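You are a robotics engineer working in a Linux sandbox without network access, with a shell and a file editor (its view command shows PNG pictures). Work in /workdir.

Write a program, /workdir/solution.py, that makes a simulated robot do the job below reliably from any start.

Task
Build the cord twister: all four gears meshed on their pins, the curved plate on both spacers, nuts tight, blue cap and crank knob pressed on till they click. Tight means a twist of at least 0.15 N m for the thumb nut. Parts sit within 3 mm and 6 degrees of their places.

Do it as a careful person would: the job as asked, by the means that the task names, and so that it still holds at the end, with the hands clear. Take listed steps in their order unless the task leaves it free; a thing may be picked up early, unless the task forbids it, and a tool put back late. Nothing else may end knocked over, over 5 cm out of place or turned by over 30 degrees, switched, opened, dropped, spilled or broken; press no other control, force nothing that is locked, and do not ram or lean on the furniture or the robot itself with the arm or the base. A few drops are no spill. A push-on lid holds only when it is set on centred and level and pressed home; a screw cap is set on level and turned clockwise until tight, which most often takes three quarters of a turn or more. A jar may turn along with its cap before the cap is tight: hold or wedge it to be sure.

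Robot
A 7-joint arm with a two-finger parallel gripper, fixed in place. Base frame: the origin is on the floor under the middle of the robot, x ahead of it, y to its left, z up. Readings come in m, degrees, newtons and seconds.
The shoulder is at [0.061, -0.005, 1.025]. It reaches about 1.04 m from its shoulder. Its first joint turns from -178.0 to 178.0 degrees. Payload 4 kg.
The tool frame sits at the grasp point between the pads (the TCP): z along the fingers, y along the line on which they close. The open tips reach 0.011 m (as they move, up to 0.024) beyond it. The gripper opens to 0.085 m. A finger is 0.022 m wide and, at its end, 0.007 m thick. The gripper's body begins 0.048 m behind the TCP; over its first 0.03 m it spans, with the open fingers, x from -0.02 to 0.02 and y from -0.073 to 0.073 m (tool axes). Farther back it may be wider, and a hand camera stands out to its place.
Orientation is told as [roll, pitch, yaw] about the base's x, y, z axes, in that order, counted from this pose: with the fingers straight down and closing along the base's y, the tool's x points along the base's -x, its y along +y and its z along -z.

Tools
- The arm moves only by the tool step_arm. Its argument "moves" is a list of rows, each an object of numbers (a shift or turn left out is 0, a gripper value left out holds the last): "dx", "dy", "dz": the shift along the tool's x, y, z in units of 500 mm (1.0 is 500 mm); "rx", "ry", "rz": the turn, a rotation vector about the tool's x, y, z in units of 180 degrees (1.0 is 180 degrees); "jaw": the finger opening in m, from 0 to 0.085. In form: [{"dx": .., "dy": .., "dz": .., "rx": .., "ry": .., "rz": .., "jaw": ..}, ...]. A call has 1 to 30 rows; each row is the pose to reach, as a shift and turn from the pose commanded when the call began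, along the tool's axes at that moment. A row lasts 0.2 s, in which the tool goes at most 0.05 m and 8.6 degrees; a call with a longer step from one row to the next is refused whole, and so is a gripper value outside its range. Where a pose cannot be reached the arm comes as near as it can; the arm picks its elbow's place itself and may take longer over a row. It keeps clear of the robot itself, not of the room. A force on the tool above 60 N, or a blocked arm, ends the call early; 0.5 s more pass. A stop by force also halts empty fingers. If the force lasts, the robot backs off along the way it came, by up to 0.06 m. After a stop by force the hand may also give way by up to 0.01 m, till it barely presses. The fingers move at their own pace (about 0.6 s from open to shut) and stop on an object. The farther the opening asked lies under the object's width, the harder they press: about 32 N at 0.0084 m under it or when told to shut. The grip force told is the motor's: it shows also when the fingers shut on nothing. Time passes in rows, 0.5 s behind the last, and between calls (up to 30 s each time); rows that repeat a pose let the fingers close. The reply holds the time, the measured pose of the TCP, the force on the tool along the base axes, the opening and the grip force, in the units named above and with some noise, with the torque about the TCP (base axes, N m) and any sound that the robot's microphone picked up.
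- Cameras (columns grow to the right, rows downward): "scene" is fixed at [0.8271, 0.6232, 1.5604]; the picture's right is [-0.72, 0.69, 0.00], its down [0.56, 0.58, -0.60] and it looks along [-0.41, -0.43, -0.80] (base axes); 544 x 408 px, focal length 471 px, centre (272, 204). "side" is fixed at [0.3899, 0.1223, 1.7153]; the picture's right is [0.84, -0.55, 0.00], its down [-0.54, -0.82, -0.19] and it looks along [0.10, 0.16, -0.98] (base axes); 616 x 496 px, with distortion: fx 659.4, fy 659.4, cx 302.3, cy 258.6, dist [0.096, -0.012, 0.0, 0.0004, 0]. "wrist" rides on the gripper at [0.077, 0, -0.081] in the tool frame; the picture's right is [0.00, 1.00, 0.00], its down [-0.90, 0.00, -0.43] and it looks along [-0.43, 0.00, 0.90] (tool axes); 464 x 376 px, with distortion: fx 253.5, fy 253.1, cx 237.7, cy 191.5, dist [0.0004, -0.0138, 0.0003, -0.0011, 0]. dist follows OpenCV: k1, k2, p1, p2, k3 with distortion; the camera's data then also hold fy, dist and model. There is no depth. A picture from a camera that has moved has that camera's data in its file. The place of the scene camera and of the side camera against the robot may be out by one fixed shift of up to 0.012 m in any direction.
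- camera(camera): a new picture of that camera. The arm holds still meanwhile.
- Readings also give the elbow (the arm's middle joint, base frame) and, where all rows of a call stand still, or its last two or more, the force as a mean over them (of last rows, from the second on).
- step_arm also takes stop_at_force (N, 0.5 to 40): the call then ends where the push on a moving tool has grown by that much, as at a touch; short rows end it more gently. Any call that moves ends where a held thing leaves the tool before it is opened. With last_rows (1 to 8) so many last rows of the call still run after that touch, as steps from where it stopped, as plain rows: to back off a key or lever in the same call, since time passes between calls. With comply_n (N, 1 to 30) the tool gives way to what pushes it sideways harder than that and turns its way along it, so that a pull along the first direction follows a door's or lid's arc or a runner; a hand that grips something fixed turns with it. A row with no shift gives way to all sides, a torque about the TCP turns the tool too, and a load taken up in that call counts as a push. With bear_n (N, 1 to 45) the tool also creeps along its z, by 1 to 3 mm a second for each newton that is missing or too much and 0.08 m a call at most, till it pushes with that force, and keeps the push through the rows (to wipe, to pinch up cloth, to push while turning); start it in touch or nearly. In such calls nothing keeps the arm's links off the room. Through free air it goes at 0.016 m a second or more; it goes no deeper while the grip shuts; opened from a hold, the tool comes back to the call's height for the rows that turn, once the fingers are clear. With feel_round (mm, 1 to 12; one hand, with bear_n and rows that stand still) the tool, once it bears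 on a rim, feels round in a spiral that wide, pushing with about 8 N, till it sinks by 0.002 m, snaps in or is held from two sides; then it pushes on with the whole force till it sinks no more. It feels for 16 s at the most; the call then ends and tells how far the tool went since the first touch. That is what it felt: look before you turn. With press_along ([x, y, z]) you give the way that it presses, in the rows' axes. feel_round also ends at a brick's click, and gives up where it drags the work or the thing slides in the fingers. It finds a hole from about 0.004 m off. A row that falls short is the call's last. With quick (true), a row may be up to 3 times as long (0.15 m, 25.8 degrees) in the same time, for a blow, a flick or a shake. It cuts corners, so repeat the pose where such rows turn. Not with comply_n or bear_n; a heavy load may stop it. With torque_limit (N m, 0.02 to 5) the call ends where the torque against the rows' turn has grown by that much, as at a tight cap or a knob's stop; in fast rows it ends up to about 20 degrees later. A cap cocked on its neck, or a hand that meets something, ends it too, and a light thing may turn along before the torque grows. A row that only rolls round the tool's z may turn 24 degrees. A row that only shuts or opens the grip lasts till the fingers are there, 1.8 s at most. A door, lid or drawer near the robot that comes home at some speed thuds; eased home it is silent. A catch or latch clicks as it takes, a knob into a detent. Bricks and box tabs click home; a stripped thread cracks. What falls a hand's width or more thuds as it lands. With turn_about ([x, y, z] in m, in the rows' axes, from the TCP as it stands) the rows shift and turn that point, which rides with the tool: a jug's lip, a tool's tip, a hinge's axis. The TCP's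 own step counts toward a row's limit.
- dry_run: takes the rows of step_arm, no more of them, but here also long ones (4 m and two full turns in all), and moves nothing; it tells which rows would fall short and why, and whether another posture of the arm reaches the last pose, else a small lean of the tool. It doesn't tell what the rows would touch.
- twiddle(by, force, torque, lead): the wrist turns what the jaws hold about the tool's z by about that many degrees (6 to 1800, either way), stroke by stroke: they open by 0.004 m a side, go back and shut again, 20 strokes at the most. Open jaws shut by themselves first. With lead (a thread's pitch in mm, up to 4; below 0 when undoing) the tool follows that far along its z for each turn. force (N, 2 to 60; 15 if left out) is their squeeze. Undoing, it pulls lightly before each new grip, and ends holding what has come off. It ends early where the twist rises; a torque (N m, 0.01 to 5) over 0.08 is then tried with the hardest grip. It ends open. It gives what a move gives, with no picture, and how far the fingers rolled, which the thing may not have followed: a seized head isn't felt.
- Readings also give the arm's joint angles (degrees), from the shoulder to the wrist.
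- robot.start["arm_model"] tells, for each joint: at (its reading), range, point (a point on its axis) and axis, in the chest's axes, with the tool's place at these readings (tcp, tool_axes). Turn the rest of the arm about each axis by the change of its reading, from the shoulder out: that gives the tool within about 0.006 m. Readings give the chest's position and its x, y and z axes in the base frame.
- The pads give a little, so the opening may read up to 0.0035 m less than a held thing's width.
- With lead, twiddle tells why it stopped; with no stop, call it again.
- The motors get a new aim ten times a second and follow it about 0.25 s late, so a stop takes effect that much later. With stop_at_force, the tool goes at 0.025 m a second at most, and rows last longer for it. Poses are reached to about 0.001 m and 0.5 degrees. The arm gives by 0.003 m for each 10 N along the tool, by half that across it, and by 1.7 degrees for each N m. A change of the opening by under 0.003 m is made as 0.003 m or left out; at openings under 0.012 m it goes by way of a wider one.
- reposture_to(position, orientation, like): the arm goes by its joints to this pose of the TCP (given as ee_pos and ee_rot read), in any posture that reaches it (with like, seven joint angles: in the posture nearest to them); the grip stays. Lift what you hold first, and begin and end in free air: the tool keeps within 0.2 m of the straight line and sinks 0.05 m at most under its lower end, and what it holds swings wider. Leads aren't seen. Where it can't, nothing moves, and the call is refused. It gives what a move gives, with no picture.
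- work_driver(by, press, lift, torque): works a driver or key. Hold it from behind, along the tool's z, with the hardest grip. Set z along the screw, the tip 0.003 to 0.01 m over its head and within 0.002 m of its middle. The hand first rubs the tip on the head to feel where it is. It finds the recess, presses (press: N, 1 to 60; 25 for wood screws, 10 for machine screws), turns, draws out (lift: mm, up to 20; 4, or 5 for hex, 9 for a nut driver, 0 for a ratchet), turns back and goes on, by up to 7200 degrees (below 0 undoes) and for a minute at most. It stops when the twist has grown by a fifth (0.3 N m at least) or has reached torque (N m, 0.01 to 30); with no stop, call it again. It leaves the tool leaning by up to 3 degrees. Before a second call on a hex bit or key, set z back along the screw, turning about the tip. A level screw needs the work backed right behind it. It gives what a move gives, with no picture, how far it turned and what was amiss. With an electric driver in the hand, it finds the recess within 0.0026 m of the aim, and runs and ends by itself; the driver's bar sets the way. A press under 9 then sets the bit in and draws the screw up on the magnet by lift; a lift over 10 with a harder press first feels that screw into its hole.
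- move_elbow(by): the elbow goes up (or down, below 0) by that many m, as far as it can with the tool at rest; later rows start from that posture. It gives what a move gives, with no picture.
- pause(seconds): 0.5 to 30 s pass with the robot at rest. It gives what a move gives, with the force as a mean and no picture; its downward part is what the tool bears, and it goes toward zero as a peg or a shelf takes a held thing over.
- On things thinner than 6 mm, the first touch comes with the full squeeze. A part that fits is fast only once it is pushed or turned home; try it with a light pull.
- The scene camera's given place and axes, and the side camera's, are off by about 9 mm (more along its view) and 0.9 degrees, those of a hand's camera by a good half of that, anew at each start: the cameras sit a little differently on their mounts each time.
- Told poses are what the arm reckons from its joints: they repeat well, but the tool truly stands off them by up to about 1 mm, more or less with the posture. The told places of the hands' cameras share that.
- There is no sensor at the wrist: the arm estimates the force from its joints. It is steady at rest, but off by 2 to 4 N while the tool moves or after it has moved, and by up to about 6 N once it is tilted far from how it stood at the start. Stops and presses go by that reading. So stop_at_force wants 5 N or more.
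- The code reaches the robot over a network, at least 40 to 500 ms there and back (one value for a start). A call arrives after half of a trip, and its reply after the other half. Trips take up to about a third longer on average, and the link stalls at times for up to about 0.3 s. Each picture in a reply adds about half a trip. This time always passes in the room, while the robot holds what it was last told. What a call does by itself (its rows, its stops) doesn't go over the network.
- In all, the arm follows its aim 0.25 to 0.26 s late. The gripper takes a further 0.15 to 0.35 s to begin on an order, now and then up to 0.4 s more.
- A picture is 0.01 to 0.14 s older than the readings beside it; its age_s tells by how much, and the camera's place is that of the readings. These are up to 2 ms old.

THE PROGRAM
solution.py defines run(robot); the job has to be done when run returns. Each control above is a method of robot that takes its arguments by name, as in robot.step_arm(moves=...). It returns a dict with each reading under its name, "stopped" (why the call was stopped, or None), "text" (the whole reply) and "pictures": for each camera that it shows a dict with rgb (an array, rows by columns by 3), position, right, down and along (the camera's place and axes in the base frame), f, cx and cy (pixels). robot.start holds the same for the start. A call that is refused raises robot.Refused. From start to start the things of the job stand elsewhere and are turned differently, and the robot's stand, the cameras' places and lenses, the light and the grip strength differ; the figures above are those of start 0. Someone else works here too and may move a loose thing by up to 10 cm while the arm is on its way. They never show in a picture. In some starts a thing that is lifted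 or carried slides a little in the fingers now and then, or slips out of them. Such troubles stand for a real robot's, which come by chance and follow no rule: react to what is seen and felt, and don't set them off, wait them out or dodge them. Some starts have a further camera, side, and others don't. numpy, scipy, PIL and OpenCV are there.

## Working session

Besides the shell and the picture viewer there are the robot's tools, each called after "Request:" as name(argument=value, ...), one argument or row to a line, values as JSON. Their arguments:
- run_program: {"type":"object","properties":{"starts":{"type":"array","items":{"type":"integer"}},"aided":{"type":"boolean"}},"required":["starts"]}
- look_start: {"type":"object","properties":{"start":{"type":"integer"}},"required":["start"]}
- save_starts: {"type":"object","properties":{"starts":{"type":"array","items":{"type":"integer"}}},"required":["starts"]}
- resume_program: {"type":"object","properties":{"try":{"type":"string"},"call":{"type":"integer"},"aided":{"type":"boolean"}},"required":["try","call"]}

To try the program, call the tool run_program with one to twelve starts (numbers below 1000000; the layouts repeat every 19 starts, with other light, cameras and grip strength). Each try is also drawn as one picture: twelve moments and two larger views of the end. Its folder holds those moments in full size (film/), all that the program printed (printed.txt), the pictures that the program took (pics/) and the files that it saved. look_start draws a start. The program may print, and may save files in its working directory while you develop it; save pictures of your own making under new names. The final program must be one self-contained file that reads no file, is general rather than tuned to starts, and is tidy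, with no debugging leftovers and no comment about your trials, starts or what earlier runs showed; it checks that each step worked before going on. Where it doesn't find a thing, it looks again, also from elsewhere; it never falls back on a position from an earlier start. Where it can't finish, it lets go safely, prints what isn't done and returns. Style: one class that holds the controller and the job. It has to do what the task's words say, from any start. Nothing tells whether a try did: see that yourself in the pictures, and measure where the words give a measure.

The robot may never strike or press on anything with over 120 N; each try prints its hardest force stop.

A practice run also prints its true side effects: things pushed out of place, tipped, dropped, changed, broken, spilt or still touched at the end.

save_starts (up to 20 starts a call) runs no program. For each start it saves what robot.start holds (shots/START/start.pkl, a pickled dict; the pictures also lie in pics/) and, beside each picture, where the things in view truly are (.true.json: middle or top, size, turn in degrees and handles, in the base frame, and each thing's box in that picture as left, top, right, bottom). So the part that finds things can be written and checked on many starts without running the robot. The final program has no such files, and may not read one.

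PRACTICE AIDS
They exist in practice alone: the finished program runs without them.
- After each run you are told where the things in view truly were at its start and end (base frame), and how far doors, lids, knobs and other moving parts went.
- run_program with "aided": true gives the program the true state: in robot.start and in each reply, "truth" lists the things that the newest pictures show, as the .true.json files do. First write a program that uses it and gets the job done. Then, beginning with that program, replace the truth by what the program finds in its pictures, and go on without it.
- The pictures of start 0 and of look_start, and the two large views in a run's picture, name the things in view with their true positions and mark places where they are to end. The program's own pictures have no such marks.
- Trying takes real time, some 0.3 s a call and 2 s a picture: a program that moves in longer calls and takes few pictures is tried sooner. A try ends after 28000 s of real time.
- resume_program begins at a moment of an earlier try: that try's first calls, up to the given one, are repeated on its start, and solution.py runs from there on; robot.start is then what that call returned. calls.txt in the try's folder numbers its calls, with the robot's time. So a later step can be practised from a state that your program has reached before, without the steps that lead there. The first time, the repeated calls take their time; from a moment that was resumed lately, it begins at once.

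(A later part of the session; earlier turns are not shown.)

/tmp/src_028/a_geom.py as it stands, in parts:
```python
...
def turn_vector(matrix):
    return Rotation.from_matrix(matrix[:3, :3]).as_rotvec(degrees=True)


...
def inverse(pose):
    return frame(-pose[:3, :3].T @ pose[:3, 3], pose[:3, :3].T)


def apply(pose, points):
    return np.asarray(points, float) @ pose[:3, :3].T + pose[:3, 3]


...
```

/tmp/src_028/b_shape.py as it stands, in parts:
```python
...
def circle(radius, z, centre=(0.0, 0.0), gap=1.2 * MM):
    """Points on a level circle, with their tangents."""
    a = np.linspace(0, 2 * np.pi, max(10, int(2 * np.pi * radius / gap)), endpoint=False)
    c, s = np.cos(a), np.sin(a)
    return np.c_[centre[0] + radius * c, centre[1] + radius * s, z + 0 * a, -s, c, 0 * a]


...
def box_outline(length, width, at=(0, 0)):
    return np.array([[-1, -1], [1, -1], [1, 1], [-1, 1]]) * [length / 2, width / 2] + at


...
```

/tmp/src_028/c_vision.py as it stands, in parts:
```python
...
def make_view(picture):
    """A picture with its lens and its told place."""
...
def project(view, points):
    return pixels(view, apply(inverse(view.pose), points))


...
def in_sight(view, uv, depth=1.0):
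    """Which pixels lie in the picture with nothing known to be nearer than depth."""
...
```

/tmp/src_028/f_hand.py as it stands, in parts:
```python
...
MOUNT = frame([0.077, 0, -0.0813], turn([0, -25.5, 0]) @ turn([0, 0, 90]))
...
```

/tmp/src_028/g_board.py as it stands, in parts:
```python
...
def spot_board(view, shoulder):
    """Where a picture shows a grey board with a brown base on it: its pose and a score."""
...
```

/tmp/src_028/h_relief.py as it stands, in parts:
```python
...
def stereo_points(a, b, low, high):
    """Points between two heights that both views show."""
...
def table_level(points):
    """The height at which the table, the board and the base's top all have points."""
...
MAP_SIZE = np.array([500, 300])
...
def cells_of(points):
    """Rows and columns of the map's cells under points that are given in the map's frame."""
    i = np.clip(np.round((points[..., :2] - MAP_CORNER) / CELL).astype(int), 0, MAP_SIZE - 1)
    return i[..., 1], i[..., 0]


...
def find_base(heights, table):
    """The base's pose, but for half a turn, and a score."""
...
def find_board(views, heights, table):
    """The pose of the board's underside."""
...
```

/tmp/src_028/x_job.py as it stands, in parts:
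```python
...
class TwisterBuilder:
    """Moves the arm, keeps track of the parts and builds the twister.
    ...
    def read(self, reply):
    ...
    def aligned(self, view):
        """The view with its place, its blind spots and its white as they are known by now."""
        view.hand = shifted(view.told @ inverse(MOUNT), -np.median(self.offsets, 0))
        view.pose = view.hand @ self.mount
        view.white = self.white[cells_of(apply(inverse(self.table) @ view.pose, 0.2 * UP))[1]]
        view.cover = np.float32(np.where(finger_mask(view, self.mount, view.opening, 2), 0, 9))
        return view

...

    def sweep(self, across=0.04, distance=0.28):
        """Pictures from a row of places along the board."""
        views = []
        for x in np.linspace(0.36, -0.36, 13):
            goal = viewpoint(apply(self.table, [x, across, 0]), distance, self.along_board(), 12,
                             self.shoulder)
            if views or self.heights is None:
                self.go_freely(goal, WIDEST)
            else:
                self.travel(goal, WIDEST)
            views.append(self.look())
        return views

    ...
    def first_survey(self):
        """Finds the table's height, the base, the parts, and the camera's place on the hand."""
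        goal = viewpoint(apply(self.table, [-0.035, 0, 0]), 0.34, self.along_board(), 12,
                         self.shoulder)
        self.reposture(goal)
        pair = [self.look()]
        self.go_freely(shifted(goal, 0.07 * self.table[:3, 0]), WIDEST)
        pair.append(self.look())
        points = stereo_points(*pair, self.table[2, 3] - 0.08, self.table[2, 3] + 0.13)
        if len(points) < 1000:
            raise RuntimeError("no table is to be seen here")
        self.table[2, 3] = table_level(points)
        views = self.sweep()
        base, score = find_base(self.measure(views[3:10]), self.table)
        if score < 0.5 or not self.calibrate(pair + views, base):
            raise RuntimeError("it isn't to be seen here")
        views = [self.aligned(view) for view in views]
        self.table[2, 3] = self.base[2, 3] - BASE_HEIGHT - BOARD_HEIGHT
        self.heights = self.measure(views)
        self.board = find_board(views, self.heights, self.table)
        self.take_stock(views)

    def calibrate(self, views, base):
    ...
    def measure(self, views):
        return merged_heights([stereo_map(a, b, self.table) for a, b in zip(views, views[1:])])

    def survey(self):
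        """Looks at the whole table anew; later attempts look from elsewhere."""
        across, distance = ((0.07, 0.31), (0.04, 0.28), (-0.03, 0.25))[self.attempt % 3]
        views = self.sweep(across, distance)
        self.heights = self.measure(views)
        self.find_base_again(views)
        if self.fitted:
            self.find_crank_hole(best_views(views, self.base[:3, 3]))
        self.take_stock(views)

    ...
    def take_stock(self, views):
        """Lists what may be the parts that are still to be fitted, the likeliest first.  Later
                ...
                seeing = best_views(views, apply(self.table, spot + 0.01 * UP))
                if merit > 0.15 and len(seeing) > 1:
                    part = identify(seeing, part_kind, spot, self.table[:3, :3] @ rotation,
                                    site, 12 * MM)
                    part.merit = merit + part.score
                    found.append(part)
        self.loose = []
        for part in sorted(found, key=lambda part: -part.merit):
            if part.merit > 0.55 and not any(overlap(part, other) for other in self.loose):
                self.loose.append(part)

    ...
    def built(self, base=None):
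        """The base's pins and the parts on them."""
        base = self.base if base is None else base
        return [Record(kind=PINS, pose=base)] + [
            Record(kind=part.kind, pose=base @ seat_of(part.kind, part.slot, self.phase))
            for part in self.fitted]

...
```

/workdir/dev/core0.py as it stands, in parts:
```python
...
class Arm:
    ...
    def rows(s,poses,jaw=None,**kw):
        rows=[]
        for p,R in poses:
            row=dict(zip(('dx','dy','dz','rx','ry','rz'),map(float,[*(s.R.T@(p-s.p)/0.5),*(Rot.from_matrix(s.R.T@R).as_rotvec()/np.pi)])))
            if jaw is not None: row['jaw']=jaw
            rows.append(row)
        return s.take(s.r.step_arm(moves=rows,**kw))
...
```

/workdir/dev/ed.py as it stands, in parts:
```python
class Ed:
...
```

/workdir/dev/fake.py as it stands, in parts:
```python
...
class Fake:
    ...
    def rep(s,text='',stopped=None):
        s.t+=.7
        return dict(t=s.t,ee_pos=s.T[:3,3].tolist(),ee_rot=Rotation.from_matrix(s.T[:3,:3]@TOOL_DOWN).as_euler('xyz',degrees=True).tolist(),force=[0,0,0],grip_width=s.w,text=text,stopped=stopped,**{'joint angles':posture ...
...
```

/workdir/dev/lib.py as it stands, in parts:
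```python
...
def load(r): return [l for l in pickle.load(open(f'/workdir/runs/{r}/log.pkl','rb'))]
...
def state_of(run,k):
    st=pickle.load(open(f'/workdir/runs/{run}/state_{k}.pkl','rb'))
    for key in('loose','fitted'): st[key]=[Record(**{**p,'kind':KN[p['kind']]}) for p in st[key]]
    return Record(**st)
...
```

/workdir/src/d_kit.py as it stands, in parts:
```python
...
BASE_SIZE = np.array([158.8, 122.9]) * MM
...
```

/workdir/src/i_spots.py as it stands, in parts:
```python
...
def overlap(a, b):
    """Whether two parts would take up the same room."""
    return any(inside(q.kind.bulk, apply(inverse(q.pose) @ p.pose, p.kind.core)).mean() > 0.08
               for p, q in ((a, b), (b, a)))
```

```bash
cd /workdir; sed -n 1,125p src/h_relief.py; grep -n "STOCK\|TESTDROP\|LOCATE" runs/028_start330/log.txt | tail -22 | cut -c1-220
```

```text
# ---------------------------------------------------------------- heights from two pictures

def stereo_points(a, b, low, high):
    """Points between two heights that both views show."""
    between = b.pose[:3, 3] - a.pose[:3, 3]
    across = unit(between)
    along = unit(across * across[2] - UP)
    axes = np.c_[across, np.cross(along, across), along]
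    focal, size = 230.0, 500
    scale = focal * np.linalg.norm(between)
    ahead = unit(a.pose[:3, 2] + b.pose[:3, 2] + 2 * a.hand[:3, 2]) @ axes
    middle = focal * ahead[:2] / ahead[2]
    eye = a.pose[2, 3]
    least = int(scale / (eye - low)) - 8
    count = 16 * int(np.ceil((scale / max(eye - high, 0.09) + 8 - least) / 16))
    columns, rows = np.meshgrid(*[np.arange(size)] * 2)
    u, v = columns - size / 2 + middle[0], rows - size / 2 + middle[1]
    images, valid = [], []
    for view, shift in ((a, least / 2), (b, -least / 2)):
        rays = np.dstack([u + shift, v, np.full_like(u, focal)])
        uv = pixels(view, rays @ axes.T @ view.pose[:3, :3])
        valid.append(cv2.erode(in_sight(view, uv).astype(np.uint8), disc(1)) > 0)
        images.append(np.log(sample(cv2.GaussianBlur(view.rgb, (0, 0), 0.6), uv) + 20))
    if (valid[0] & valid[1]).sum() < 1000:
        return np.zeros((0, 3))
    images[1] += np.median((images[0] - images[1])[valid[0] & valid[1]], axis=0)
    noise = np.random.default_rng(0).integers(0, 255, (2, size, size, 3))
    images = [np.pad(np.where(seen[..., None], np.clip((image - 3) * 97, 0, 255), fill)
                     .astype(np.uint8), ((0, 0), (count, 0), (0, 0)))
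              for image, seen, fill in zip(images, valid, noise)]
    matcher = cv2.StereoSGBM_create(
        0, count, 5, P1=900, P2=6000, disp12MaxDiff=1, preFilterCap=31, uniquenessRatio=8,
        speckleWindowSize=80, speckleRange=1, mode=cv2.STEREO_SGBM_MODE_HH)
    offset = matcher.compute(*images)[:, count:] / 16
    inner = [cv2.erode(seen.astype(np.uint8), disc(3)) > 0 for seen in valid]
    match = np.clip(np.round(columns - offset).astype(int), 0, size - 1)
    good = (offset > 0.5) & inner[0] & inner[1][rows, match]
    rays = np.dstack([u + least / 2, v, np.full_like(u, focal)])[good]
    points = rays / focal * (scale / (offset[good] + least))[:, None] @ axes.T + a.pose[:3, 3]
    return points[(points[:, 2] > low) & (points[:, 2] < high)]


def table_level(points):
    """The height at which the table, the board and the base's top all have points."""
    edges = np.arange(points[:, 2].min() - 0.04, points[:, 2].max() + 0.04, 0.5 * MM)
    counts = ndimage.gaussian_filter1d(np.histogram(points[:, 2], edges)[0].astype(float), 2.5)
    middles = edges[:-1] + 0.25 * MM
    support = sum(np.sqrt(np.interp(middles + step, middles, counts))
                  for step in (0, BOARD_HEIGHT, BOARD_HEIGHT + BASE_HEIGHT))
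    return middles[support.argmax()]


# ---------------------------------------------------------------- maps of the table

CELL = 2 * MM
MAP_CORNER = np.array([-0.50, -0.26])
MAP_SIZE = np.array([500, 300])
MAP_GRID = np.stack(np.meshgrid(*[MAP_CORNER[i] + CELL * np.arange(MAP_SIZE[i]) for i in (0, 1)],
                                [0.0]), -1)[:, :, 0]


def cells_of(points):
    """Rows and columns of the map's cells under points that are given in the map's frame."""
    i = np.clip(np.round((points[..., :2] - MAP_CORNER) / CELL).astype(int), 0, MAP_SIZE - 1)
    return i[..., 1], i[..., 0]


def height_map(points):
    """The highest point over each cell, or nan."""
    heights = np.full(MAP_SIZE[::-1], np.nan, np.float32)
    np.fmax.at(heights, cells_of(points), points[:, 2])
    return heights


def stereo_map(a, b, table):
    points = stereo_points(a, b, table[2, 3] - 0.05, table[2, 3] + 0.15)
    return height_map(apply(inverse(table), points))


def median_map(layers):
    """The median of the layers that have a value."""
    layers = np.sort(layers, axis=0)
    count = np.isfinite(layers).sum(0)
    middle = np.take_along_axis(layers, np.array([np.maximum(count - 1, 0) // 2, count // 2]), 0)
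    return middle.mean(0)


def merged_heights(layers):
    """One map from several.  Near the table's edge the floor misleads, so two must agree; behind
    the board things overhang, so the highest counts."""
    middle, highest = median_map(layers), np.fmax.reduce(layers)
    agreeing = (np.abs(layers - middle) < 4 * MM).sum(0)
    middle = np.where((highest > 60 * MM) & (MAP_GRID[..., 1] > 0.125), highest, middle)
    return np.where((agreeing < 2) & (MAP_GRID[..., 1] < -0.09), np.nan, middle)


def find_rectangle(filled, size, yaws):
    """The pose, in the map's frame, of the rectangle that stands out best in a map of shares."""
    ring = size + 30 * MM
    share = size.prod() / ring.prod()
    span = np.arange(-0.45, 0.45, CELL)
    grid = np.stack(np.meshgrid(span, span, [0.0]), -1)[:, :, 0]
    best = (None, 0.0)
    for yaw in yaws:
        spots = grid @ turn([0, 0, yaw]).T
        plan = sample(np.float32(filled), (spots[..., :2] - MAP_CORNER) / CELL, cv2.BORDER_CONSTANT)
        on = box_mean(plan, size, CELL)
        score = on - (box_mean(plan, ring, CELL) - share * on) / (1 - share)
        at = np.unravel_index(score.argmax(), score.shape)
        if score[at] > best[1]:
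            best = frame(spots[at], turn([0, 0, yaw])), score[at]
    return best


def find_base(heights, table):
    """The base's pose, but for half a turn, and a score."""
    top = BOARD_HEIGHT + BASE_HEIGHT
    filled = np.abs(heights - top) < 7 * MM
    pose, score = find_rectangle(filled, BASE_SIZE, range(0, 180, 2))
    if pose is None:
        return None, 0.0
    on_it = (np.abs(apply(inverse(pose), MAP_GRID)[..., :2]) < BASE_SIZE / 2).all(-1)
    return table @ shifted(pose, np.median(heights[on_it & filled]) * UP), score
41:c76 t87 STOCK  cap:79/99@406,606 knob:66/96@277,433 late:70/91@700,240 gear:67/93@408,457 gear:72/85@689,300  nut:73/83@640,387 acer:74/82@616,444 acer:55/90@387,363 gear:62/73@589,203 gear:68/66@748,110 acer:37/67@41
46:c82 t122 LOCATE p39 big red gear 0.96 merit 1.61 err [0.5 1.1 0.2] tilt 0/0 yaw -0.3
81:c114 t161 LOCATE p48 white hook gear 0.92 merit 1.58 err [ 1.  -0.3  1.6] tilt 0/0 yaw 0.1
120:c150 t217 LOCATE p57 white hook gear 0.74 merit 1.35 err [0.8 0.  1.4] tilt 0/0 yaw -0.3
155:c182 t256 LOCATE p66 white hook gear 0.84 merit 1.34 err [ 0.8 -0.3  1.6] tilt 0/0 yaw -0.4
192:c216 t296 LOCATE p75 black spacer 0.98 merit 1.57 err [1.  0.3 0.8] tilt 0/0
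234:c254 t355 LOCATE p84 black spacer 0.79 merit 1.47 err [ 0.2 -0.1  0.7] tilt 0/0
245:c263 t368 TESTDROP black spacer 2 9
263:c291 t388 STOCK  cap:76/101@406,606 knob:68/96@277,433 late:68/93@700,240  nut:74/83@640,388 acer:59/86@442,366 acer:36/46@468,374  nut:28/44@417,524 acer:35/32@714,295 acer:44/20@499,425 knob:28/29@700,626 knob:29/2
274:c305 t422 LOCATE p104 black spacer 0.87 merit 1.45 err [ 0.4 -0.   0.8] tilt 0/0
314:c341 t470 LOCATE p113 curved plate 0.90 merit 1.62 err [ 0.6 -0.3  0.8] tilt 0/0 yaw -0.0
340:c376 t497 STOCK  cap:77/99@406,606 knob:67/96@277,433 late:65/95@705,247  nut:71/83@641,388  nut:30/46@417,523 knob:29/37@933,266
351:c390 t527 LOCATE p133 curved plate 0.90 merit 1.61 err [ 0.9 -0.4  0.5] tilt 0/0 yaw -0.3
394:c428 t582 LOCATE p142 thumb nut 0.91 merit 1.55 err [ 0.1 -0.1  1.2] tilt 0/0
404:c436 t595 TESTDROP thumb nut 2 5
422:c464 t618 STOCK  cap:79/103@406,606 knob:69/96@276,433  nut:61/80@528,326  nut:30/44@417,523 knob:32/40@932,264  nut:25/31@787,203
435:c480 t653 LOCATE p162 thumb nut 0.83 merit 1.43 err [0.7 0.1 1.6] tilt 41/41
478:c517 t706 LOCATE p171 thumb nut 0.36 merit 0.74 err [-37.7 231.6 -49.2] tilt 0/1
484:c525 t716 LOCATE p174 thumb nut 0.20 merit 0.57 err [110.2 126.6   4.9] tilt 90/0
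501:c552 t736 STOCK  cap:80/98@407,606 knob:70/95@277,432  nut:40/74@456,291  nut:30/46@417,523 knob:29/27@701,626 knob:32/24@365,510
511:c565 t764 LOCATE p193 thumb nut 0.67 merit 1.14 err [ 0.9 -0.   0.3] tilt 0/1
```

View /workdir/runs/028_start330/film.png

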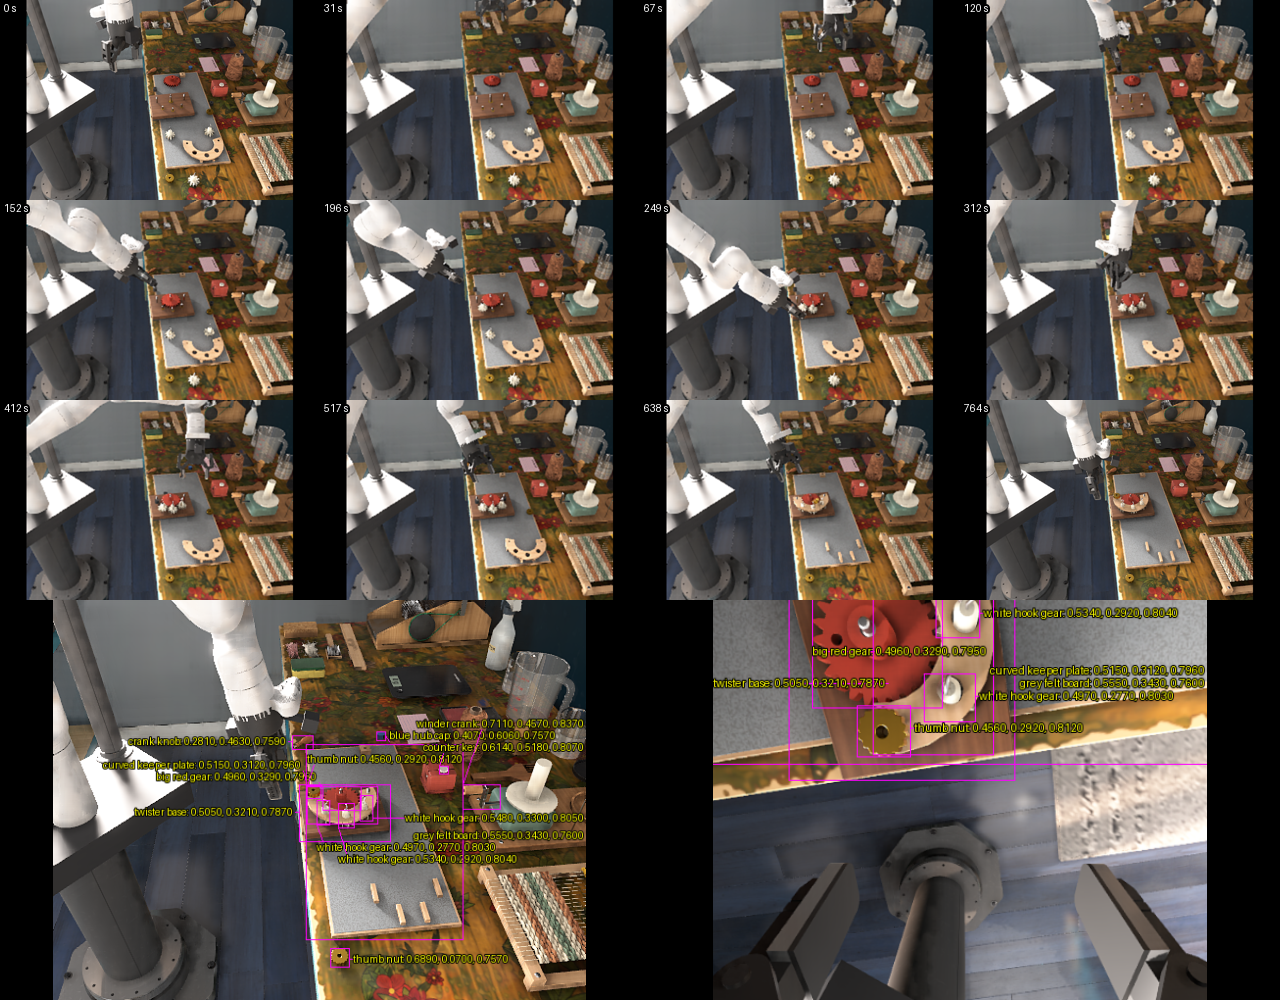

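```bash
cd /workdir; export OMP_NUM_THREADS=1; cat > dev/p6.py <<'E'
exec(open('/workdir/dev/lib.py').read())
ims=[]
for k in (0,6,8):
    st=state_of('028_start330',k); d=inverse(st.table)@st.board; q=apply(inverse(st.table),[.689,.07,.757]); print(d[:3,3]*1e3,turn_vector(d),q*1e3)
    im=cv2.applyColorMap(np.uint8(np.clip((np.nan_to_num(st.heights,nan=-.02)+.01)/.05,0,1)*255),cv2.COLORMAP_TURBO); r,c=cells_of(q); cv2.circle(im,(int(c),int(r)),12,(255,255,255),1); ims.append(im[::-1])
cv2.imwrite('/workdir/v/a.png',cv2.resize(np.vstack(ims),None,fx=2,fy=2,interpolation=cv2.INTER_NEAREST))
for r in sorted(glob.glob('/workdir/runs/02[5-8]_*')):
    try: st=state_of(r.split('/')[-1],0)
    except Exception: continue
    d=inverse(st.table)@st.board; print(r[-12:],(d[:2,3]*1e3).round(),'%.0f'%turn_vector(d)[2],end=' | ')
E
python3 dev/p6.py; head -42 runs/028_start330/log.txt | cut -c1-120 | grep -v "sweep"; sed -n 125,191p src/h_relief.py
```

```text
[87.77 -6.83 -0.01] [ 0.    0.   -0.96] [ 373.77 -110.78    6.92]
[87.77 -6.83 -0.01] [ 0.    0.   -0.96] [ 373.77 -110.78    6.92]
[87.77 -6.83 -0.01] [ 0.    0.   -0.96] [ 373.77 -110.78    6.92]
025_start301 [13.  3.] -1 | 025_start304 [-10.   1.] -1 | 025_start312 [  4. -13.] -1 | 025_start313 [-3. -8.] -1 | 025_start314 [  4. -15.] 0 | 025_start315 [ 8. -8.] -1 | 025_start316 [ 4. -8.] -1 | 025_start317 [-7.  1.] -1 | 025_start318 [ 4. -8.] -2 | 025_start320 [12. -6.] -1 | 025_start323 [-11.   1.] -1 | 025_start339 [4. 2.] -1 | 026_start230 [-10.  -7.] -1 | 026_start241 [-8. -7.] -1 | 026_start304 [-10.   2.] -1 | 026_start318 [ 4. -9.] -2 | 026_start320 [12. -6.] -1 | 026_start321 [-8.  8.] -2 | 026_start322 [3. 1.] -0 | 026_start324 [ -2. -22.] -1 | 026_start337 [13.  9.] -2 | 026_start339 [4. 2.] -1 | 026_start356 [13.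  1.] -2 | 026_start375 [5. 1.] -2 | 028_start325 [-10.  17.] -1 | 028_start326 [21. -3.] -0 | 028_start327 [ 6. -6.] -1 | 028_start328 [ 2. -4.] -1 | 028_start329 [-16.  -8.] -1 | 028_start330 [88. -7.] -1 | 028_start331 [12. -6.] -1 | 028_start332 [13. -8.] -1 | 028_start333 [12.  1.] 0 | 028_start334 [2. 8.] -1 | 028_start335 [4. 1.] -1 | 028_start336 [-8. -7.] -1 | c1 t15    . reposture<first_survey<find_the_work<fin z159.4 F [-0.6, -2.0, 1.3] w85.3 q [50, 43, 0, 62, 11, 74, -96] 
c3 t16    . first_survey<find_the_work z158.7 F [0.4, -1.6, 3.7] w85.3 q [43, 43, 1, 62, 11, 73, -89] 
c31 t35    . calibrate<calibrate z121.3 F [-0.2, -0.9, 2.0] w85.3 q [27, 41, -10, 75, -5, 65, -77] 
c33 t38    . calibrate<calibrate z115.2 F [-1.7, 0.1, 1.9] w85.3 q [19, 35, -26, 91, 18, 58, -15] 
c35 t41    . calibrate<calibrate z91.1 F [-1.8, 0.6, -0.8] w85.3 q [-14, 58, -59, 79, 24, 62, 77] 
c37 t43    . calibrate<calibrate z120.9 F [-1.0, -1.1, 1.0] w85.3 q [17, 47, -40, 75, 41, 75, 53] 
c38 t43 CAL False [0. 0. 0.] [0. 0. 0.] False
c39 t56    . reposture<first_survey<find_the_work<fin z159.0 F [-1.9, -2.6, 2.0] w85.3 q [58, 46, 0, 56, 12, 79, -104] 
c41 t57    . first_survey<find_the_work z159.1 F [-2.1, -4.1, 1.4] w85.3 q [51, 44, 0, 59, 11, 76, -98] 
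c69 t79    . calibrate<calibrate z120.0 F [-0.5, -0.9, 1.3] w85.3 q [28, 41, -10, 75, -5, 65, -77] 
c71 t82    . calibrate<calibrate z115.5 F [-1.3, -0.6, 3.0] w85.3 q [19, 34, -25, 91, 16, 57, -14] 
c73 t85    . calibrate<calibrate z88.6 F [-1.1, -0.1, 0.0] w85.3 q [-13, 57, -57, 78, 23, 62, 78] 
c75 t87    . calibrate<calibrate z120.9 F [-0.4, -2.7, 1.9] w85.3 q [17, 46, -40, 74, 40, 75, 53] 
c76 t87 CAL True [-1.5  0.1 11.9] [ 0.3  0.5 -0.4] [505.1 321.1 781.3]
c76 t87 STOCK  cap:79/99@406,606 knob:66/96@277,433 late:70/91@700,240 gear:67/93@408,457 gear:72/85@689,300  nut:73/83@
c76 t87 ==== STEP big red gear 0 real 256
    return table @ shifted(pose, np.median(heights[on_it & filled]) * UP), score


def calibrate(alike, turned, base):
    """Fits the camera's place on the hand and the base's pose together.

    The views alike were taken with one attitude of the hand, the turned ones with others.
    Returns the camera's place, the base's pose and the share of edges found in the worst view.
    """
    def fit(views, solids, pose, values, reaches):
        def layout(x):
            mount, placed = nudged(MOUNT, x[:6]), nudged(pose, x[6:])
            return [(view, solids, inverse(view.hand @ mount) @ placed) for view in views]

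        sigma = [5, 5, 5, 0.7, 0.7, 0.7, 10, 10, 10, 0.3, 0.3, 3]
        return fit_edges(layout, values, sigma, reaches, np.zeros(12))

    first, _ = fit(alike, BASE_SLAB, base, np.zeros(12), (10, 8, 6, 4, 3, 2))
    carry = base[:3, :3].T @ (alike[0].hand @ MOUNT)[:3, :3]
    offsets = [np.array([x, y, 0]) for x in range(-12, 13, 4) for y in range(-12, 13, 4)]
    trials = []
    for offset in sorted(offsets, key=np.linalg.norm):
        start = first + np.r_[offset, 0, 0, 0, carry @ offset, 0, 0, 0]
        trials.append(fit(alike + turned, BASE_SLAB, base, start, (8, 6, 4, 3, 2)))
        if np.nanmin(trials[-1][1]) > 0.5:
            break
    values, _ = max(trials, key=lambda trial: np.nanmean(trial[1]))
    base, values[6:] = nudged(base, values[6:]), 0
    fits = []
    for pose in (base, base @ spin(180)):
        x, shares = fit(alike + turned, BASE_SOLIDS, pose, values, (3, 2, 2, 1.5, 1.5))
        fits.append((nudged(MOUNT, x[:6]), nudged(pose, x[6:]), np.nanmin(shares)))
    return max(fits, key=lambda found: found[2])


def find_board(views, heights, table):
    """The pose of the board's underside."""
    pose, _ = find_rectangle(heights > BOARD_HEIGHT / 2, BOARD_SIZE, np.arange(-12, 12.1, 1))
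    pose = table @ pose
    values, _ = fit_edges(
        lambda x: [(view, BOARD_SLAB, inverse(view.pose) @ nudged(pose, x)) for view in views],
        np.zeros(6), [3, 3, 0.01, 0.001, 0.001, 1], (8, 7, 6, 5, 4, 3, 2, 2))
    return nudged(pose, values)


def within(pose, size, points, margin=0.0):
    """Which points lie over a rectangle that has this pose."""
    return (np.abs(apply(inverse(pose), points)[..., :2]) < size / 2 + margin).all(-1)


def colours_at(views, points):
    """The colours that each view shows at a grid of points; nan where it doesn't see them."""
    layers = []
    for view in views:
        uv = project(view, points)
        layers.append(np.where(in_sight(view, uv)[..., None], sample(view.rgb, uv), np.nan))
    return np.array(layers, np.float32)


def felt_colours(colours, felt):
    """The felt's colour in each column of the map, as the light may be uneven."""
    felt = felt & np.isfinite(colours[..., 0])
    weights = ndimage.gaussian_filter1d(np.float32(felt.sum(0)), 20)
    sums = ndimage.gaussian_filter1d(np.where(felt[..., None], colours, 0).sum(0), 20, axis=0)
    known = np.flatnonzero(weights >= 0.05 * weights.max())
    nearest = known[np.abs(np.arange(len(weights))[:, None] - known).argmin(1)]
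    return np.float32((sums[nearest] + 170e-6) / (weights[nearest, None] + 1e-6))
```

View /workdir/v/a.png

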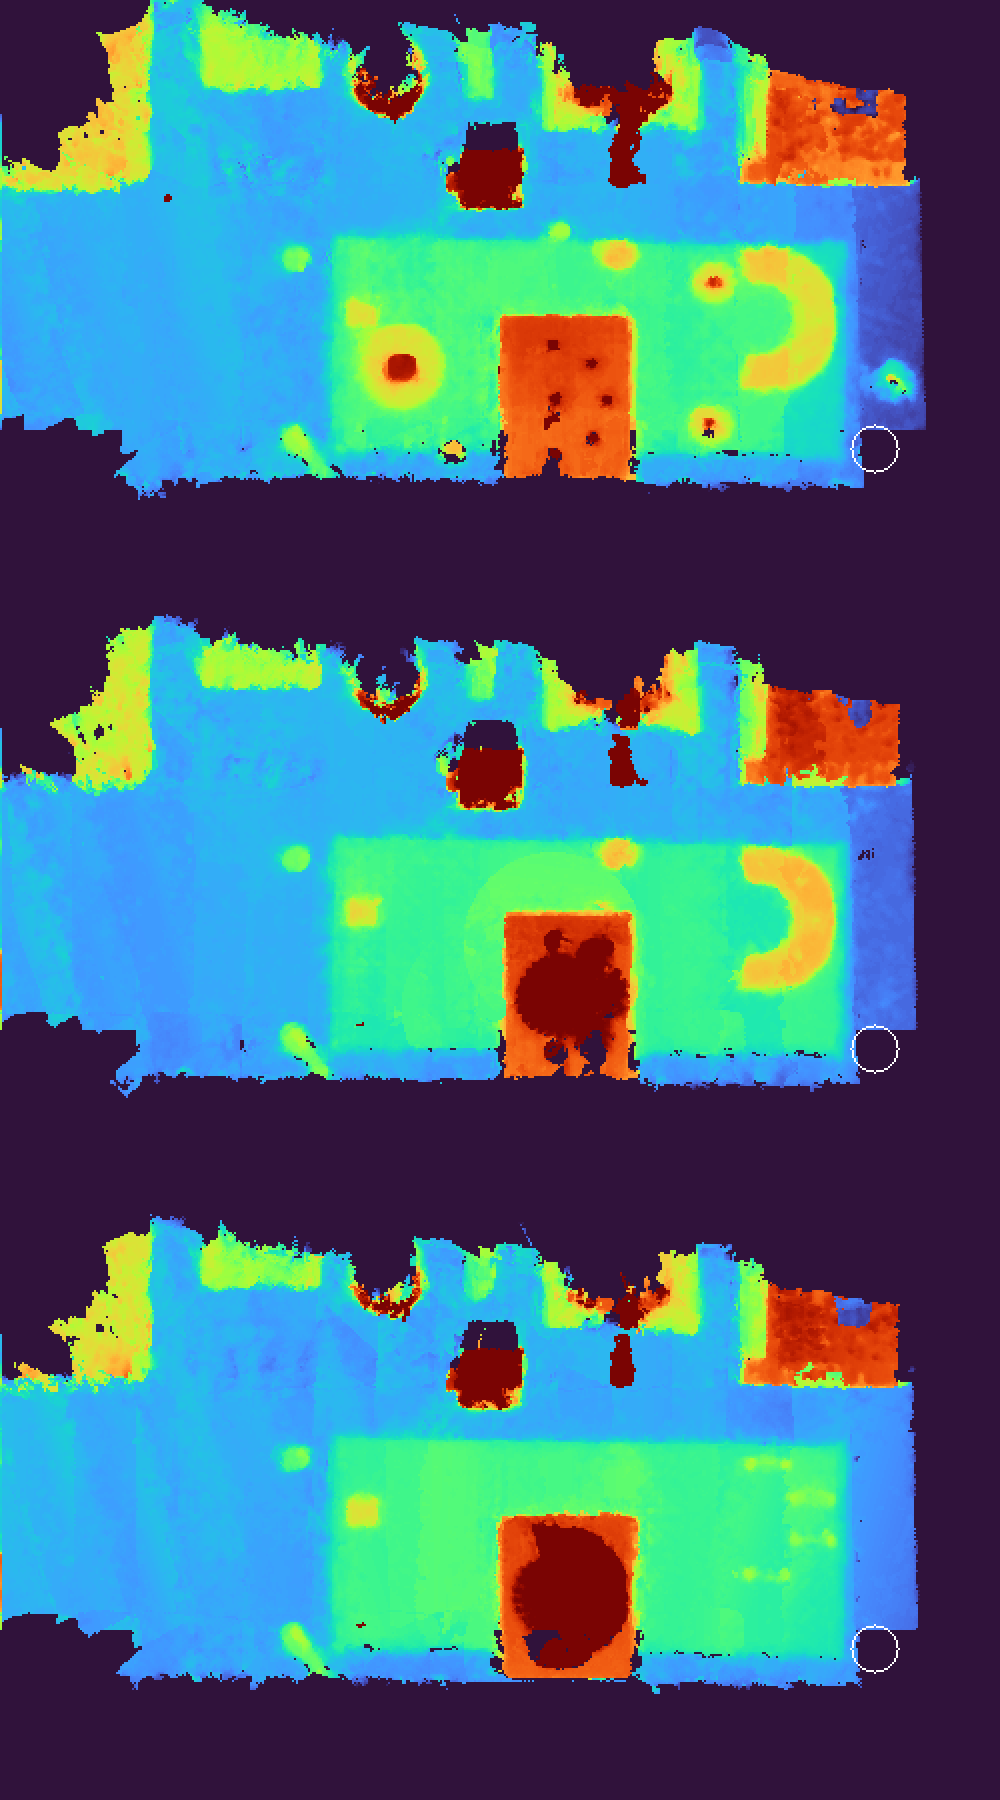

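```bash
cd /workdir; export OMP_NUM_THREADS=1; ls runs/028_start330/pics | head -30 | tr '\n' ' '; cat runs/028_start330/pics/002_wrist.json | head -30; grep -h "CAL " runs/0[12]*/log.txt | awk '{print $4}' | sort | uniq -c; grep -H "CAL False" runs/0[12]*/log.txt | cut -c1-60;  grep -h "CAL True" runs/0[12]*/log.txt | tr -d '[]' | awk '{print $5,$6,$7}' | python3 -c "
import sys,numpy as np
a=np.loadtxt(sys.stdin);print(len(a),a.std(0),np.abs(a).max(0),np.sort(np.abs(a[:,2]))[-12:])"; grep -l "looking for" runs/0[12]*/printed.txt
```

```text
000_scene.json 000_scene.png 000_side.json 000_side.png 000_wrist.json 000_wrist.png 003_wrist.json 003_wrist.png 005_wrist.json 005_wrist.png 007_wrist.json 007_wrist.png 009_wrist.json 009_wrist.png 012_wrist.json 012_wrist.png 014_wrist.json 014_wrist.png 016_wrist.json 016_wrist.png 018_wrist.json 018_wrist.png 020_wrist.json 020_wrist.png 023_wrist.json 023_wrist.png 025_wrist.json 025_wrist.png 027_wrist.json 027_wrist.png       1 False
    104 True
runs/028_start330/log.txt:c38 t43 CAL False [0. 0. 0.] [0. 0
104 [3.2443942  3.18735656 6.50547221] [ 9.4  8.  19. ] [10.7 11.3 11.4 11.6 11.6 11.8 11.9 12.1 12.6 13.  13.1 19. ]
runs/028_start330/printed.txtcat: runs/028_start330/pics/002_wrist.json: No such file or directory
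```

```bash
cd /workdir; export OMP_NUM_THREADS=1; cat > dev/p7.py <<'E'
exec(open('/workdir/dev/lib.py').read()); exec(open('/workdir/src/x_job.py').read())
from PIL import Image
def pic(f):
    j=json.load(open(f[:-4]+'.json')); j['rgb']=np.array(Image.open(f).convert('RGB')); 
    if 'f' not in j: j['f']=j['fx']
    return j
run='028_start330'; F=sorted(glob.glob(f'/workdir/runs/{run}/pics/*_wrist.png'))[1:20]; st=state_of(run,0)
b=TwisterBuilder.__new__(TwisterBuilder); b.mount=MOUNT; b.offsets=st.offsets; b.shoulder=np.array([.06,0,1.025]); b.white=np.full((MAP_SIZE[0],3),170,np.float32)
S=[make_view(pic(f'/workdir/runs/{run}/pics/000_{n}.png')) for n in ('scene','side')]; G=sorted([spot_board(v,b.shoulder) for v in S],key=lambda g:-g[1])
for g in G: print(g[1],(inverse(st.board)@g[0])[:3,3]*1e3)
b.table=G[0][0]; V=[]
for f in F: v=make_view(pic(f)); v.opening=.085; V.append(b.aligned(v))
pair,views,turned=V[:2],V[2:15],V[15:19]
b.table[2,3]=table_level(stereo_points(*pair,b.table[2,3]-.08,b.table[2,3]+.13)); print(b.table[2,3],st.table[2,3])
base,score=find_base(b.measure(views[3:10]),b.table); print(score,(inverse(st.base)@base)[:3,3]*1e3,turn_vector(inverse(st.base)@base))
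corners=apply(base,np.c_[box_outline(*BASE_SIZE),np.zeros(4)]); alike=[v for v in pair+views if in_sight(v,project(v,corners)).all()]; print(len(alike))
_fe=fit_edges
def fit_edges(*a):
    r=_fe(*a); print(r[0].round(1),r[1].round(2)); return r
t=time.time(); m,bb,sh=calibrate(alike,turned,base); print(sh,(inverse(MOUNT)@m)[:3,3]*1e3,time.time()-t)
pickle.dump((alike,turned,base),open('/tmp/cal330.pkl','wb'))
E
python3 dev/p7.py > /tmp/o1 2>&1; head -12 /tmp/o1; tail -5 /tmp/o1; wc -l /tmp/o1
```

```text
0.7892496742700272 [  0.18  -1.23 -54.27]
0.708399958516422 [-87.94   5.29 -54.27]
0.7614954448296868 0.7500778614681166
0.8189573928744078 [-2.   -1.12 10.46] [ -1.5   -0.29 179.79]
4
[-1.4  0.6  0.4  0.3  1.4 -0.1 -5.7 -2.3  3.   0.1 -0.2 -0.1] [0.79 0.85 0.79 0.68]
[ 0.8  4.  -0.7  1.1  0.8 -0.9 -4.5 -3.9  3.2 -0.5 -0.5  0.5] [0.67 0.79 0.77 0.61 0.18 0.54 0.43 0.12]
[-1.6 -0.4  7.   0.2  0.6 -0.4 -1.7 -1.6 -5.1  0.1 -0.7  0.1] [0.74 0.86 0.77 0.68 0.34 0.54 0.68 0.26]
[ 3.9  1.2 -4.9  0.9  0.4 -0.8 -5.9 -6.5  5.9 -0.4 -0.6  0.4] [0.64 0.85 0.75 0.59 0.16 0.6  0.14 0.09]
[-0.7  6.2 -3.1  0.2  0.8 -0.1 -4.   2.8  6.4  0.2 -0.8 -0.1] [0.73 0.88 0.75 0.68 0.45 0.09 0.16 0.33]
[ 7.  -1.9  4.8  0.2  0.5 -0.2 -9.8 -3.1 -3.4  0.3 -0.9 -0.1] [0.71 0.89 0.76 0.68 0.36 0.18 0.38 0.2 ]
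[-2.7 -5.3  1.4 -0.2  0.7  0.2 -1.1 -4.9  0.2  0.5 -0.8 -0.4] [0.64 0.87 0.8  0.66 0.19 0.33 0.37 0.13]
[  7.7  -9.6  -0.2   0.7   1.9  -0.2 -16.5 -14.8   2.1  -0.3   0.    0.2] [0.78 0.72 0.8  0.68 0.22 0.19 0.13 0.08]
[ 10.2  11.4  -2.2  -0.1   1.2   0.  -16.7   9.3   8.    0.4  -0.4  -0.1] [0.79 0.85 0.78 0.7  0.6  0.17 0.15 0.12]
[-1.3 -0.3  7.6  0.3  0.6 -0.4 -0.1 -0.  -0.4 -0.  -0.2 -0. ] [0.26 0.16 0.26 0.23 0.11 0.16 0.24 0.09]
[-2.2  0.5  7.1  0.4  0.7 -0.1  0.4 -0.1 -0.4 -0.1  0.1 -0.1] [0.67 0.75 0.71 0.67 0.26 0.37 0.68 0.21]
0.20944105055004963 [-2.21  0.47  7.11] 4.418912172317505
58 /tmp/o1
```

```bash
cd /workdir; export OMP_NUM_THREADS=1; cat > /tmp/e.py <<'E'
exec(open('/workdir/dev/ed.py').read())
with Ed('src/h_relief.py') as e:
    e.rep("""    offsets = [np.array([x, y, 0]) for x in range(-12, 13, 4) for y in range(-12, 13, 4)]
""","""    offsets = np.array(list(product(range(-12, 13, 4), range(-12, 13, 4), (0, -11, 11))))
""")
    e.rep("sorted(offsets, key=np.linalg.norm)","sorted(offsets, key=lambda offset: np.linalg.norm(offset * [1, 1, 0.4]))")
with Ed('src/x_job.py') as e:
    e.rep('''    def sweep(self, across=0.04, distance=0.28):
        """Pictures from a row of places along the board."""
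        views = []
        for x in np.linspace(0.36, -0.36, 13):
''','''    def sweep(self, across=0.04, distance=0.28, count=13):
        """Pictures from a row of places along the board."""
        views = []
        for x in 0.06 * (count // 2 - np.arange(count)):
''')
    e.rep('''        self.heights = self.measure(views)
        self.board = find_board(views, self.heights, self.table)
        self.take_stock(views)
''','''        self.board = find_board(views, self.measure(views), self.table)
        if np.linalg.norm((self.board - self.table)[:2, 3]) > 0.03:
            self.table = self.board
            views = self.sweep()
        self.heights = self.measure(views)
        self.take_stock(views)
''')
    e.rep('''        across, distance = ((0.07, 0.31), (0.04, 0.28), (-0.03, 0.25))[self.attempt % 3]
        views = self.sweep(across, distance)
''','''        rows = (0.07, 0.31, 15), (0.04, 0.28, 13), (-0.03, 0.25, 13)
        views = self.sweep(*rows[self.attempt % 3])
''')
    e.rep('''            if part.merit > 0.55 and not any(overlap(part, other) for other in self.loose):
''','''            others = self.loose + self.built()[1:]
            if part.merit > 0.55 and not any(overlap(part, other) for other in others):
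''')
E
python3 /tmp/e.py; python3 dev/p7.py 2>&1 | tail -6; grep -n "def measure" -A3 src/x_job.py; cat dev/fake.py | head -80
```

```text
[  6.5   6.1  -3.2   0.4   0.7  -0.4 -10.3   1.4   6.    0.1  -0.6   0.1] [0.72 0.89 0.75 0.67 0.46 0.15 0.08 0.35]
[  0.6   2.  -13.3   0.2   0.2  -0.3  -2.3  -3.9  14.9   0.3  -1.1  -0.2] [0.7  0.87 0.79 0.7  0.2  0.47 0.73 0.09]
[ -2.1  -0.3  14.5   0.4   0.7  -0.5  -1.9  -1.  -12.4  -0.1  -0.8   0.2] [0.74 0.85 0.78 0.67 0.74 0.81 0.72 0.72]
[-2.1 -0.3 14.6  0.4  0.7 -0.5 -0.1  0.  -0.   0.  -0.1 -0. ] [0.26 0.17 0.25 0.23 0.17 0.22 0.24 0.19]
[-2.4  0.8 13.9  0.6  0.8 -0.3  0.1  0.2  0.5 -0.2  0.2  0. ] [0.68 0.73 0.71 0.66 0.68 0.67 0.68 0.68]
0.6589520020033275 [-2.42  0.82 13.91] 1.5218250751495361
238:    def measure(self, views):
239-        return merged_heights([stereo_map(a, b, self.table) for a, b in zip(views, views[1:])])
240-
241-    def survey(self):
import sys,os,pickle
os.chdir('/workdir'); exec(open('dev/lib.py').read())
n=int(sys.argv[1]); FAULT=float(sys.argv[2]) if len(sys.argv)>2 else 0; d=mapped(n); L=load(SURVEYS[n]); rng=np.random.default_rng(n)
PARTS=[(r[0],r[6]) for r in pickle.load(open(f'dev/det_{n}.pkl','rb')) if np.linalg.norm(r[3])<15]
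START=pickle.load(open(f'shots/{n}/start.pkl','rb')); START['pictures']={k:v for k,v in START['pictures'].items()}
exec(compile(open('solution.py').read(),'solution.py','exec')); os.makedirs('/tmp/f_start%d'%n,exist_ok=True); os.chdir('/tmp/f_start%d'%n)
class Fake:
    class Refused(Exception): pass
    def __init__(s):
        s.start=START; s.T=frame(START['ee_pos'],Rotation.from_euler('xyz',START['ee_rot'],degrees=True).as_matrix()@TOOL_DOWN); s.w=.085; s.t=0
    def rep(s,text='',stopped=None):
        s.t+=.7
        return dict(t=s.t,ee_pos=s.T[:3,3].tolist(),ee_rot=Rotation.from_matrix(s.T[:3,:3]@TOOL_DOWN).as_euler('xyz',degrees=True).tolist(),force=[0,0,0],grip_width=s.w,text=text,stopped=stopped,**{'joint angles':postures(s.T[None],SH)[1][0].tolist()})
    def step_arm(s,moves,**k):
        assert 0<len(moves)<=30; T0=s.T; import json; json.dumps([moves,k])
        for m in moves:
            P=T0@frame([m[a]*.5 for a in('dx','dy','dz')],turn([m[a]*180 for a in('rx','ry','rz')])); e=inverse(s.T)@P
            assert np.linalg.norm(e[:3,3])<=.05 and np.linalg.norm(turn_vector(e))<=8.6,e
            s.T=P; s.t+=.2
            if 'jaw' in m:
                s.w=m['jaw']; f=sys._getframe()
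                while f and f.f_code.co_name!='pick': f=f.f_back
                if s.w==0 and f: s.w=f.f_locals['move'].width
        return s.rep('heard: snap' if rng.random()<.15 else '','bump' if rng.random()<FAULT and s.t>60 else None)
    def reposture_to(s,position,orientation,like):
        s.T=frame(position,Rotation.from_euler('xyz',orientation,degrees=True).as_matrix()@TOOL_DOWN); s.t+=4; return s.rep()
    def twiddle(s,**k): s.w=.038; return s.rep('stopped: the twist at the wrist rose to the torque asked for' if rng.random()<.4 else '')
    def pause(s,**k): return s.rep()
    def camera(s,camera):
        C=s.T@MOUNT; p=dict(L[3]['pic']); p.update(position=C[:3,3],right=C[:3,0],down=C[:3,1],along=C[:3,2]); return dict(pictures={camera:p})
spot_board=lambda v,sh:(d.table.copy(),.9); stereo_points=lambda *a:np.zeros((2000,3)); table_level=lambda p:d.table[2,3]
stereo_map=lambda a,b,t:d.H if sys._getframe(2).f_code.co_name!='close_views' and sys._getframe(1).f_code.co_name!='close_views' else d.H*np.nan
calibrate=lambda *a:(MOUNT,d.base,.6); find_board=lambda *a:d.board
_fe=fit_edges
def fit_edges(layout,values,sigma,reaches=(),prior=None):
    _fe(layout,values,sigma,(2,)); return np.array(values,float),np.full(len(layout(np.array(values,float))),.7)
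refine_pose=lambda views,k,pose,*a,**kw:(pose,.7)
search_poses=lambda v,k,poses,sp:[(1,shifted(poses[0],-.003*UP))]
fit_part=lambda views,k,pose,*a,**kw:(pose,.7)
def likely_spots(K,alike,rise,doubt,count):
    return [(.6,apply(inverse(d.table)@p,K.middle)*[1,1,0],np.eye(3)) for nm,p in PARTS if nm==K.name][-max(count-3-sys._getframe(1).f_locals['self'].attempt,0):] if count else []
def identify(views,K,spot,rot,site,slack):
    table=site.table
    f=sys._getframe(1)
    if f.f_code.co_name=='locate': return Record(kind=K,pose=f.f_locals['part'].pose,score=.8)
    return Record(kind=K,pose=min((p for nm,p in PARTS if nm==K.name),key=lambda p:np.linalg.norm(apply(p,K.middle)-apply(table,spot))),score=.8)
t=time.time(); run(Fake()); print('real',time.time()-t)
```

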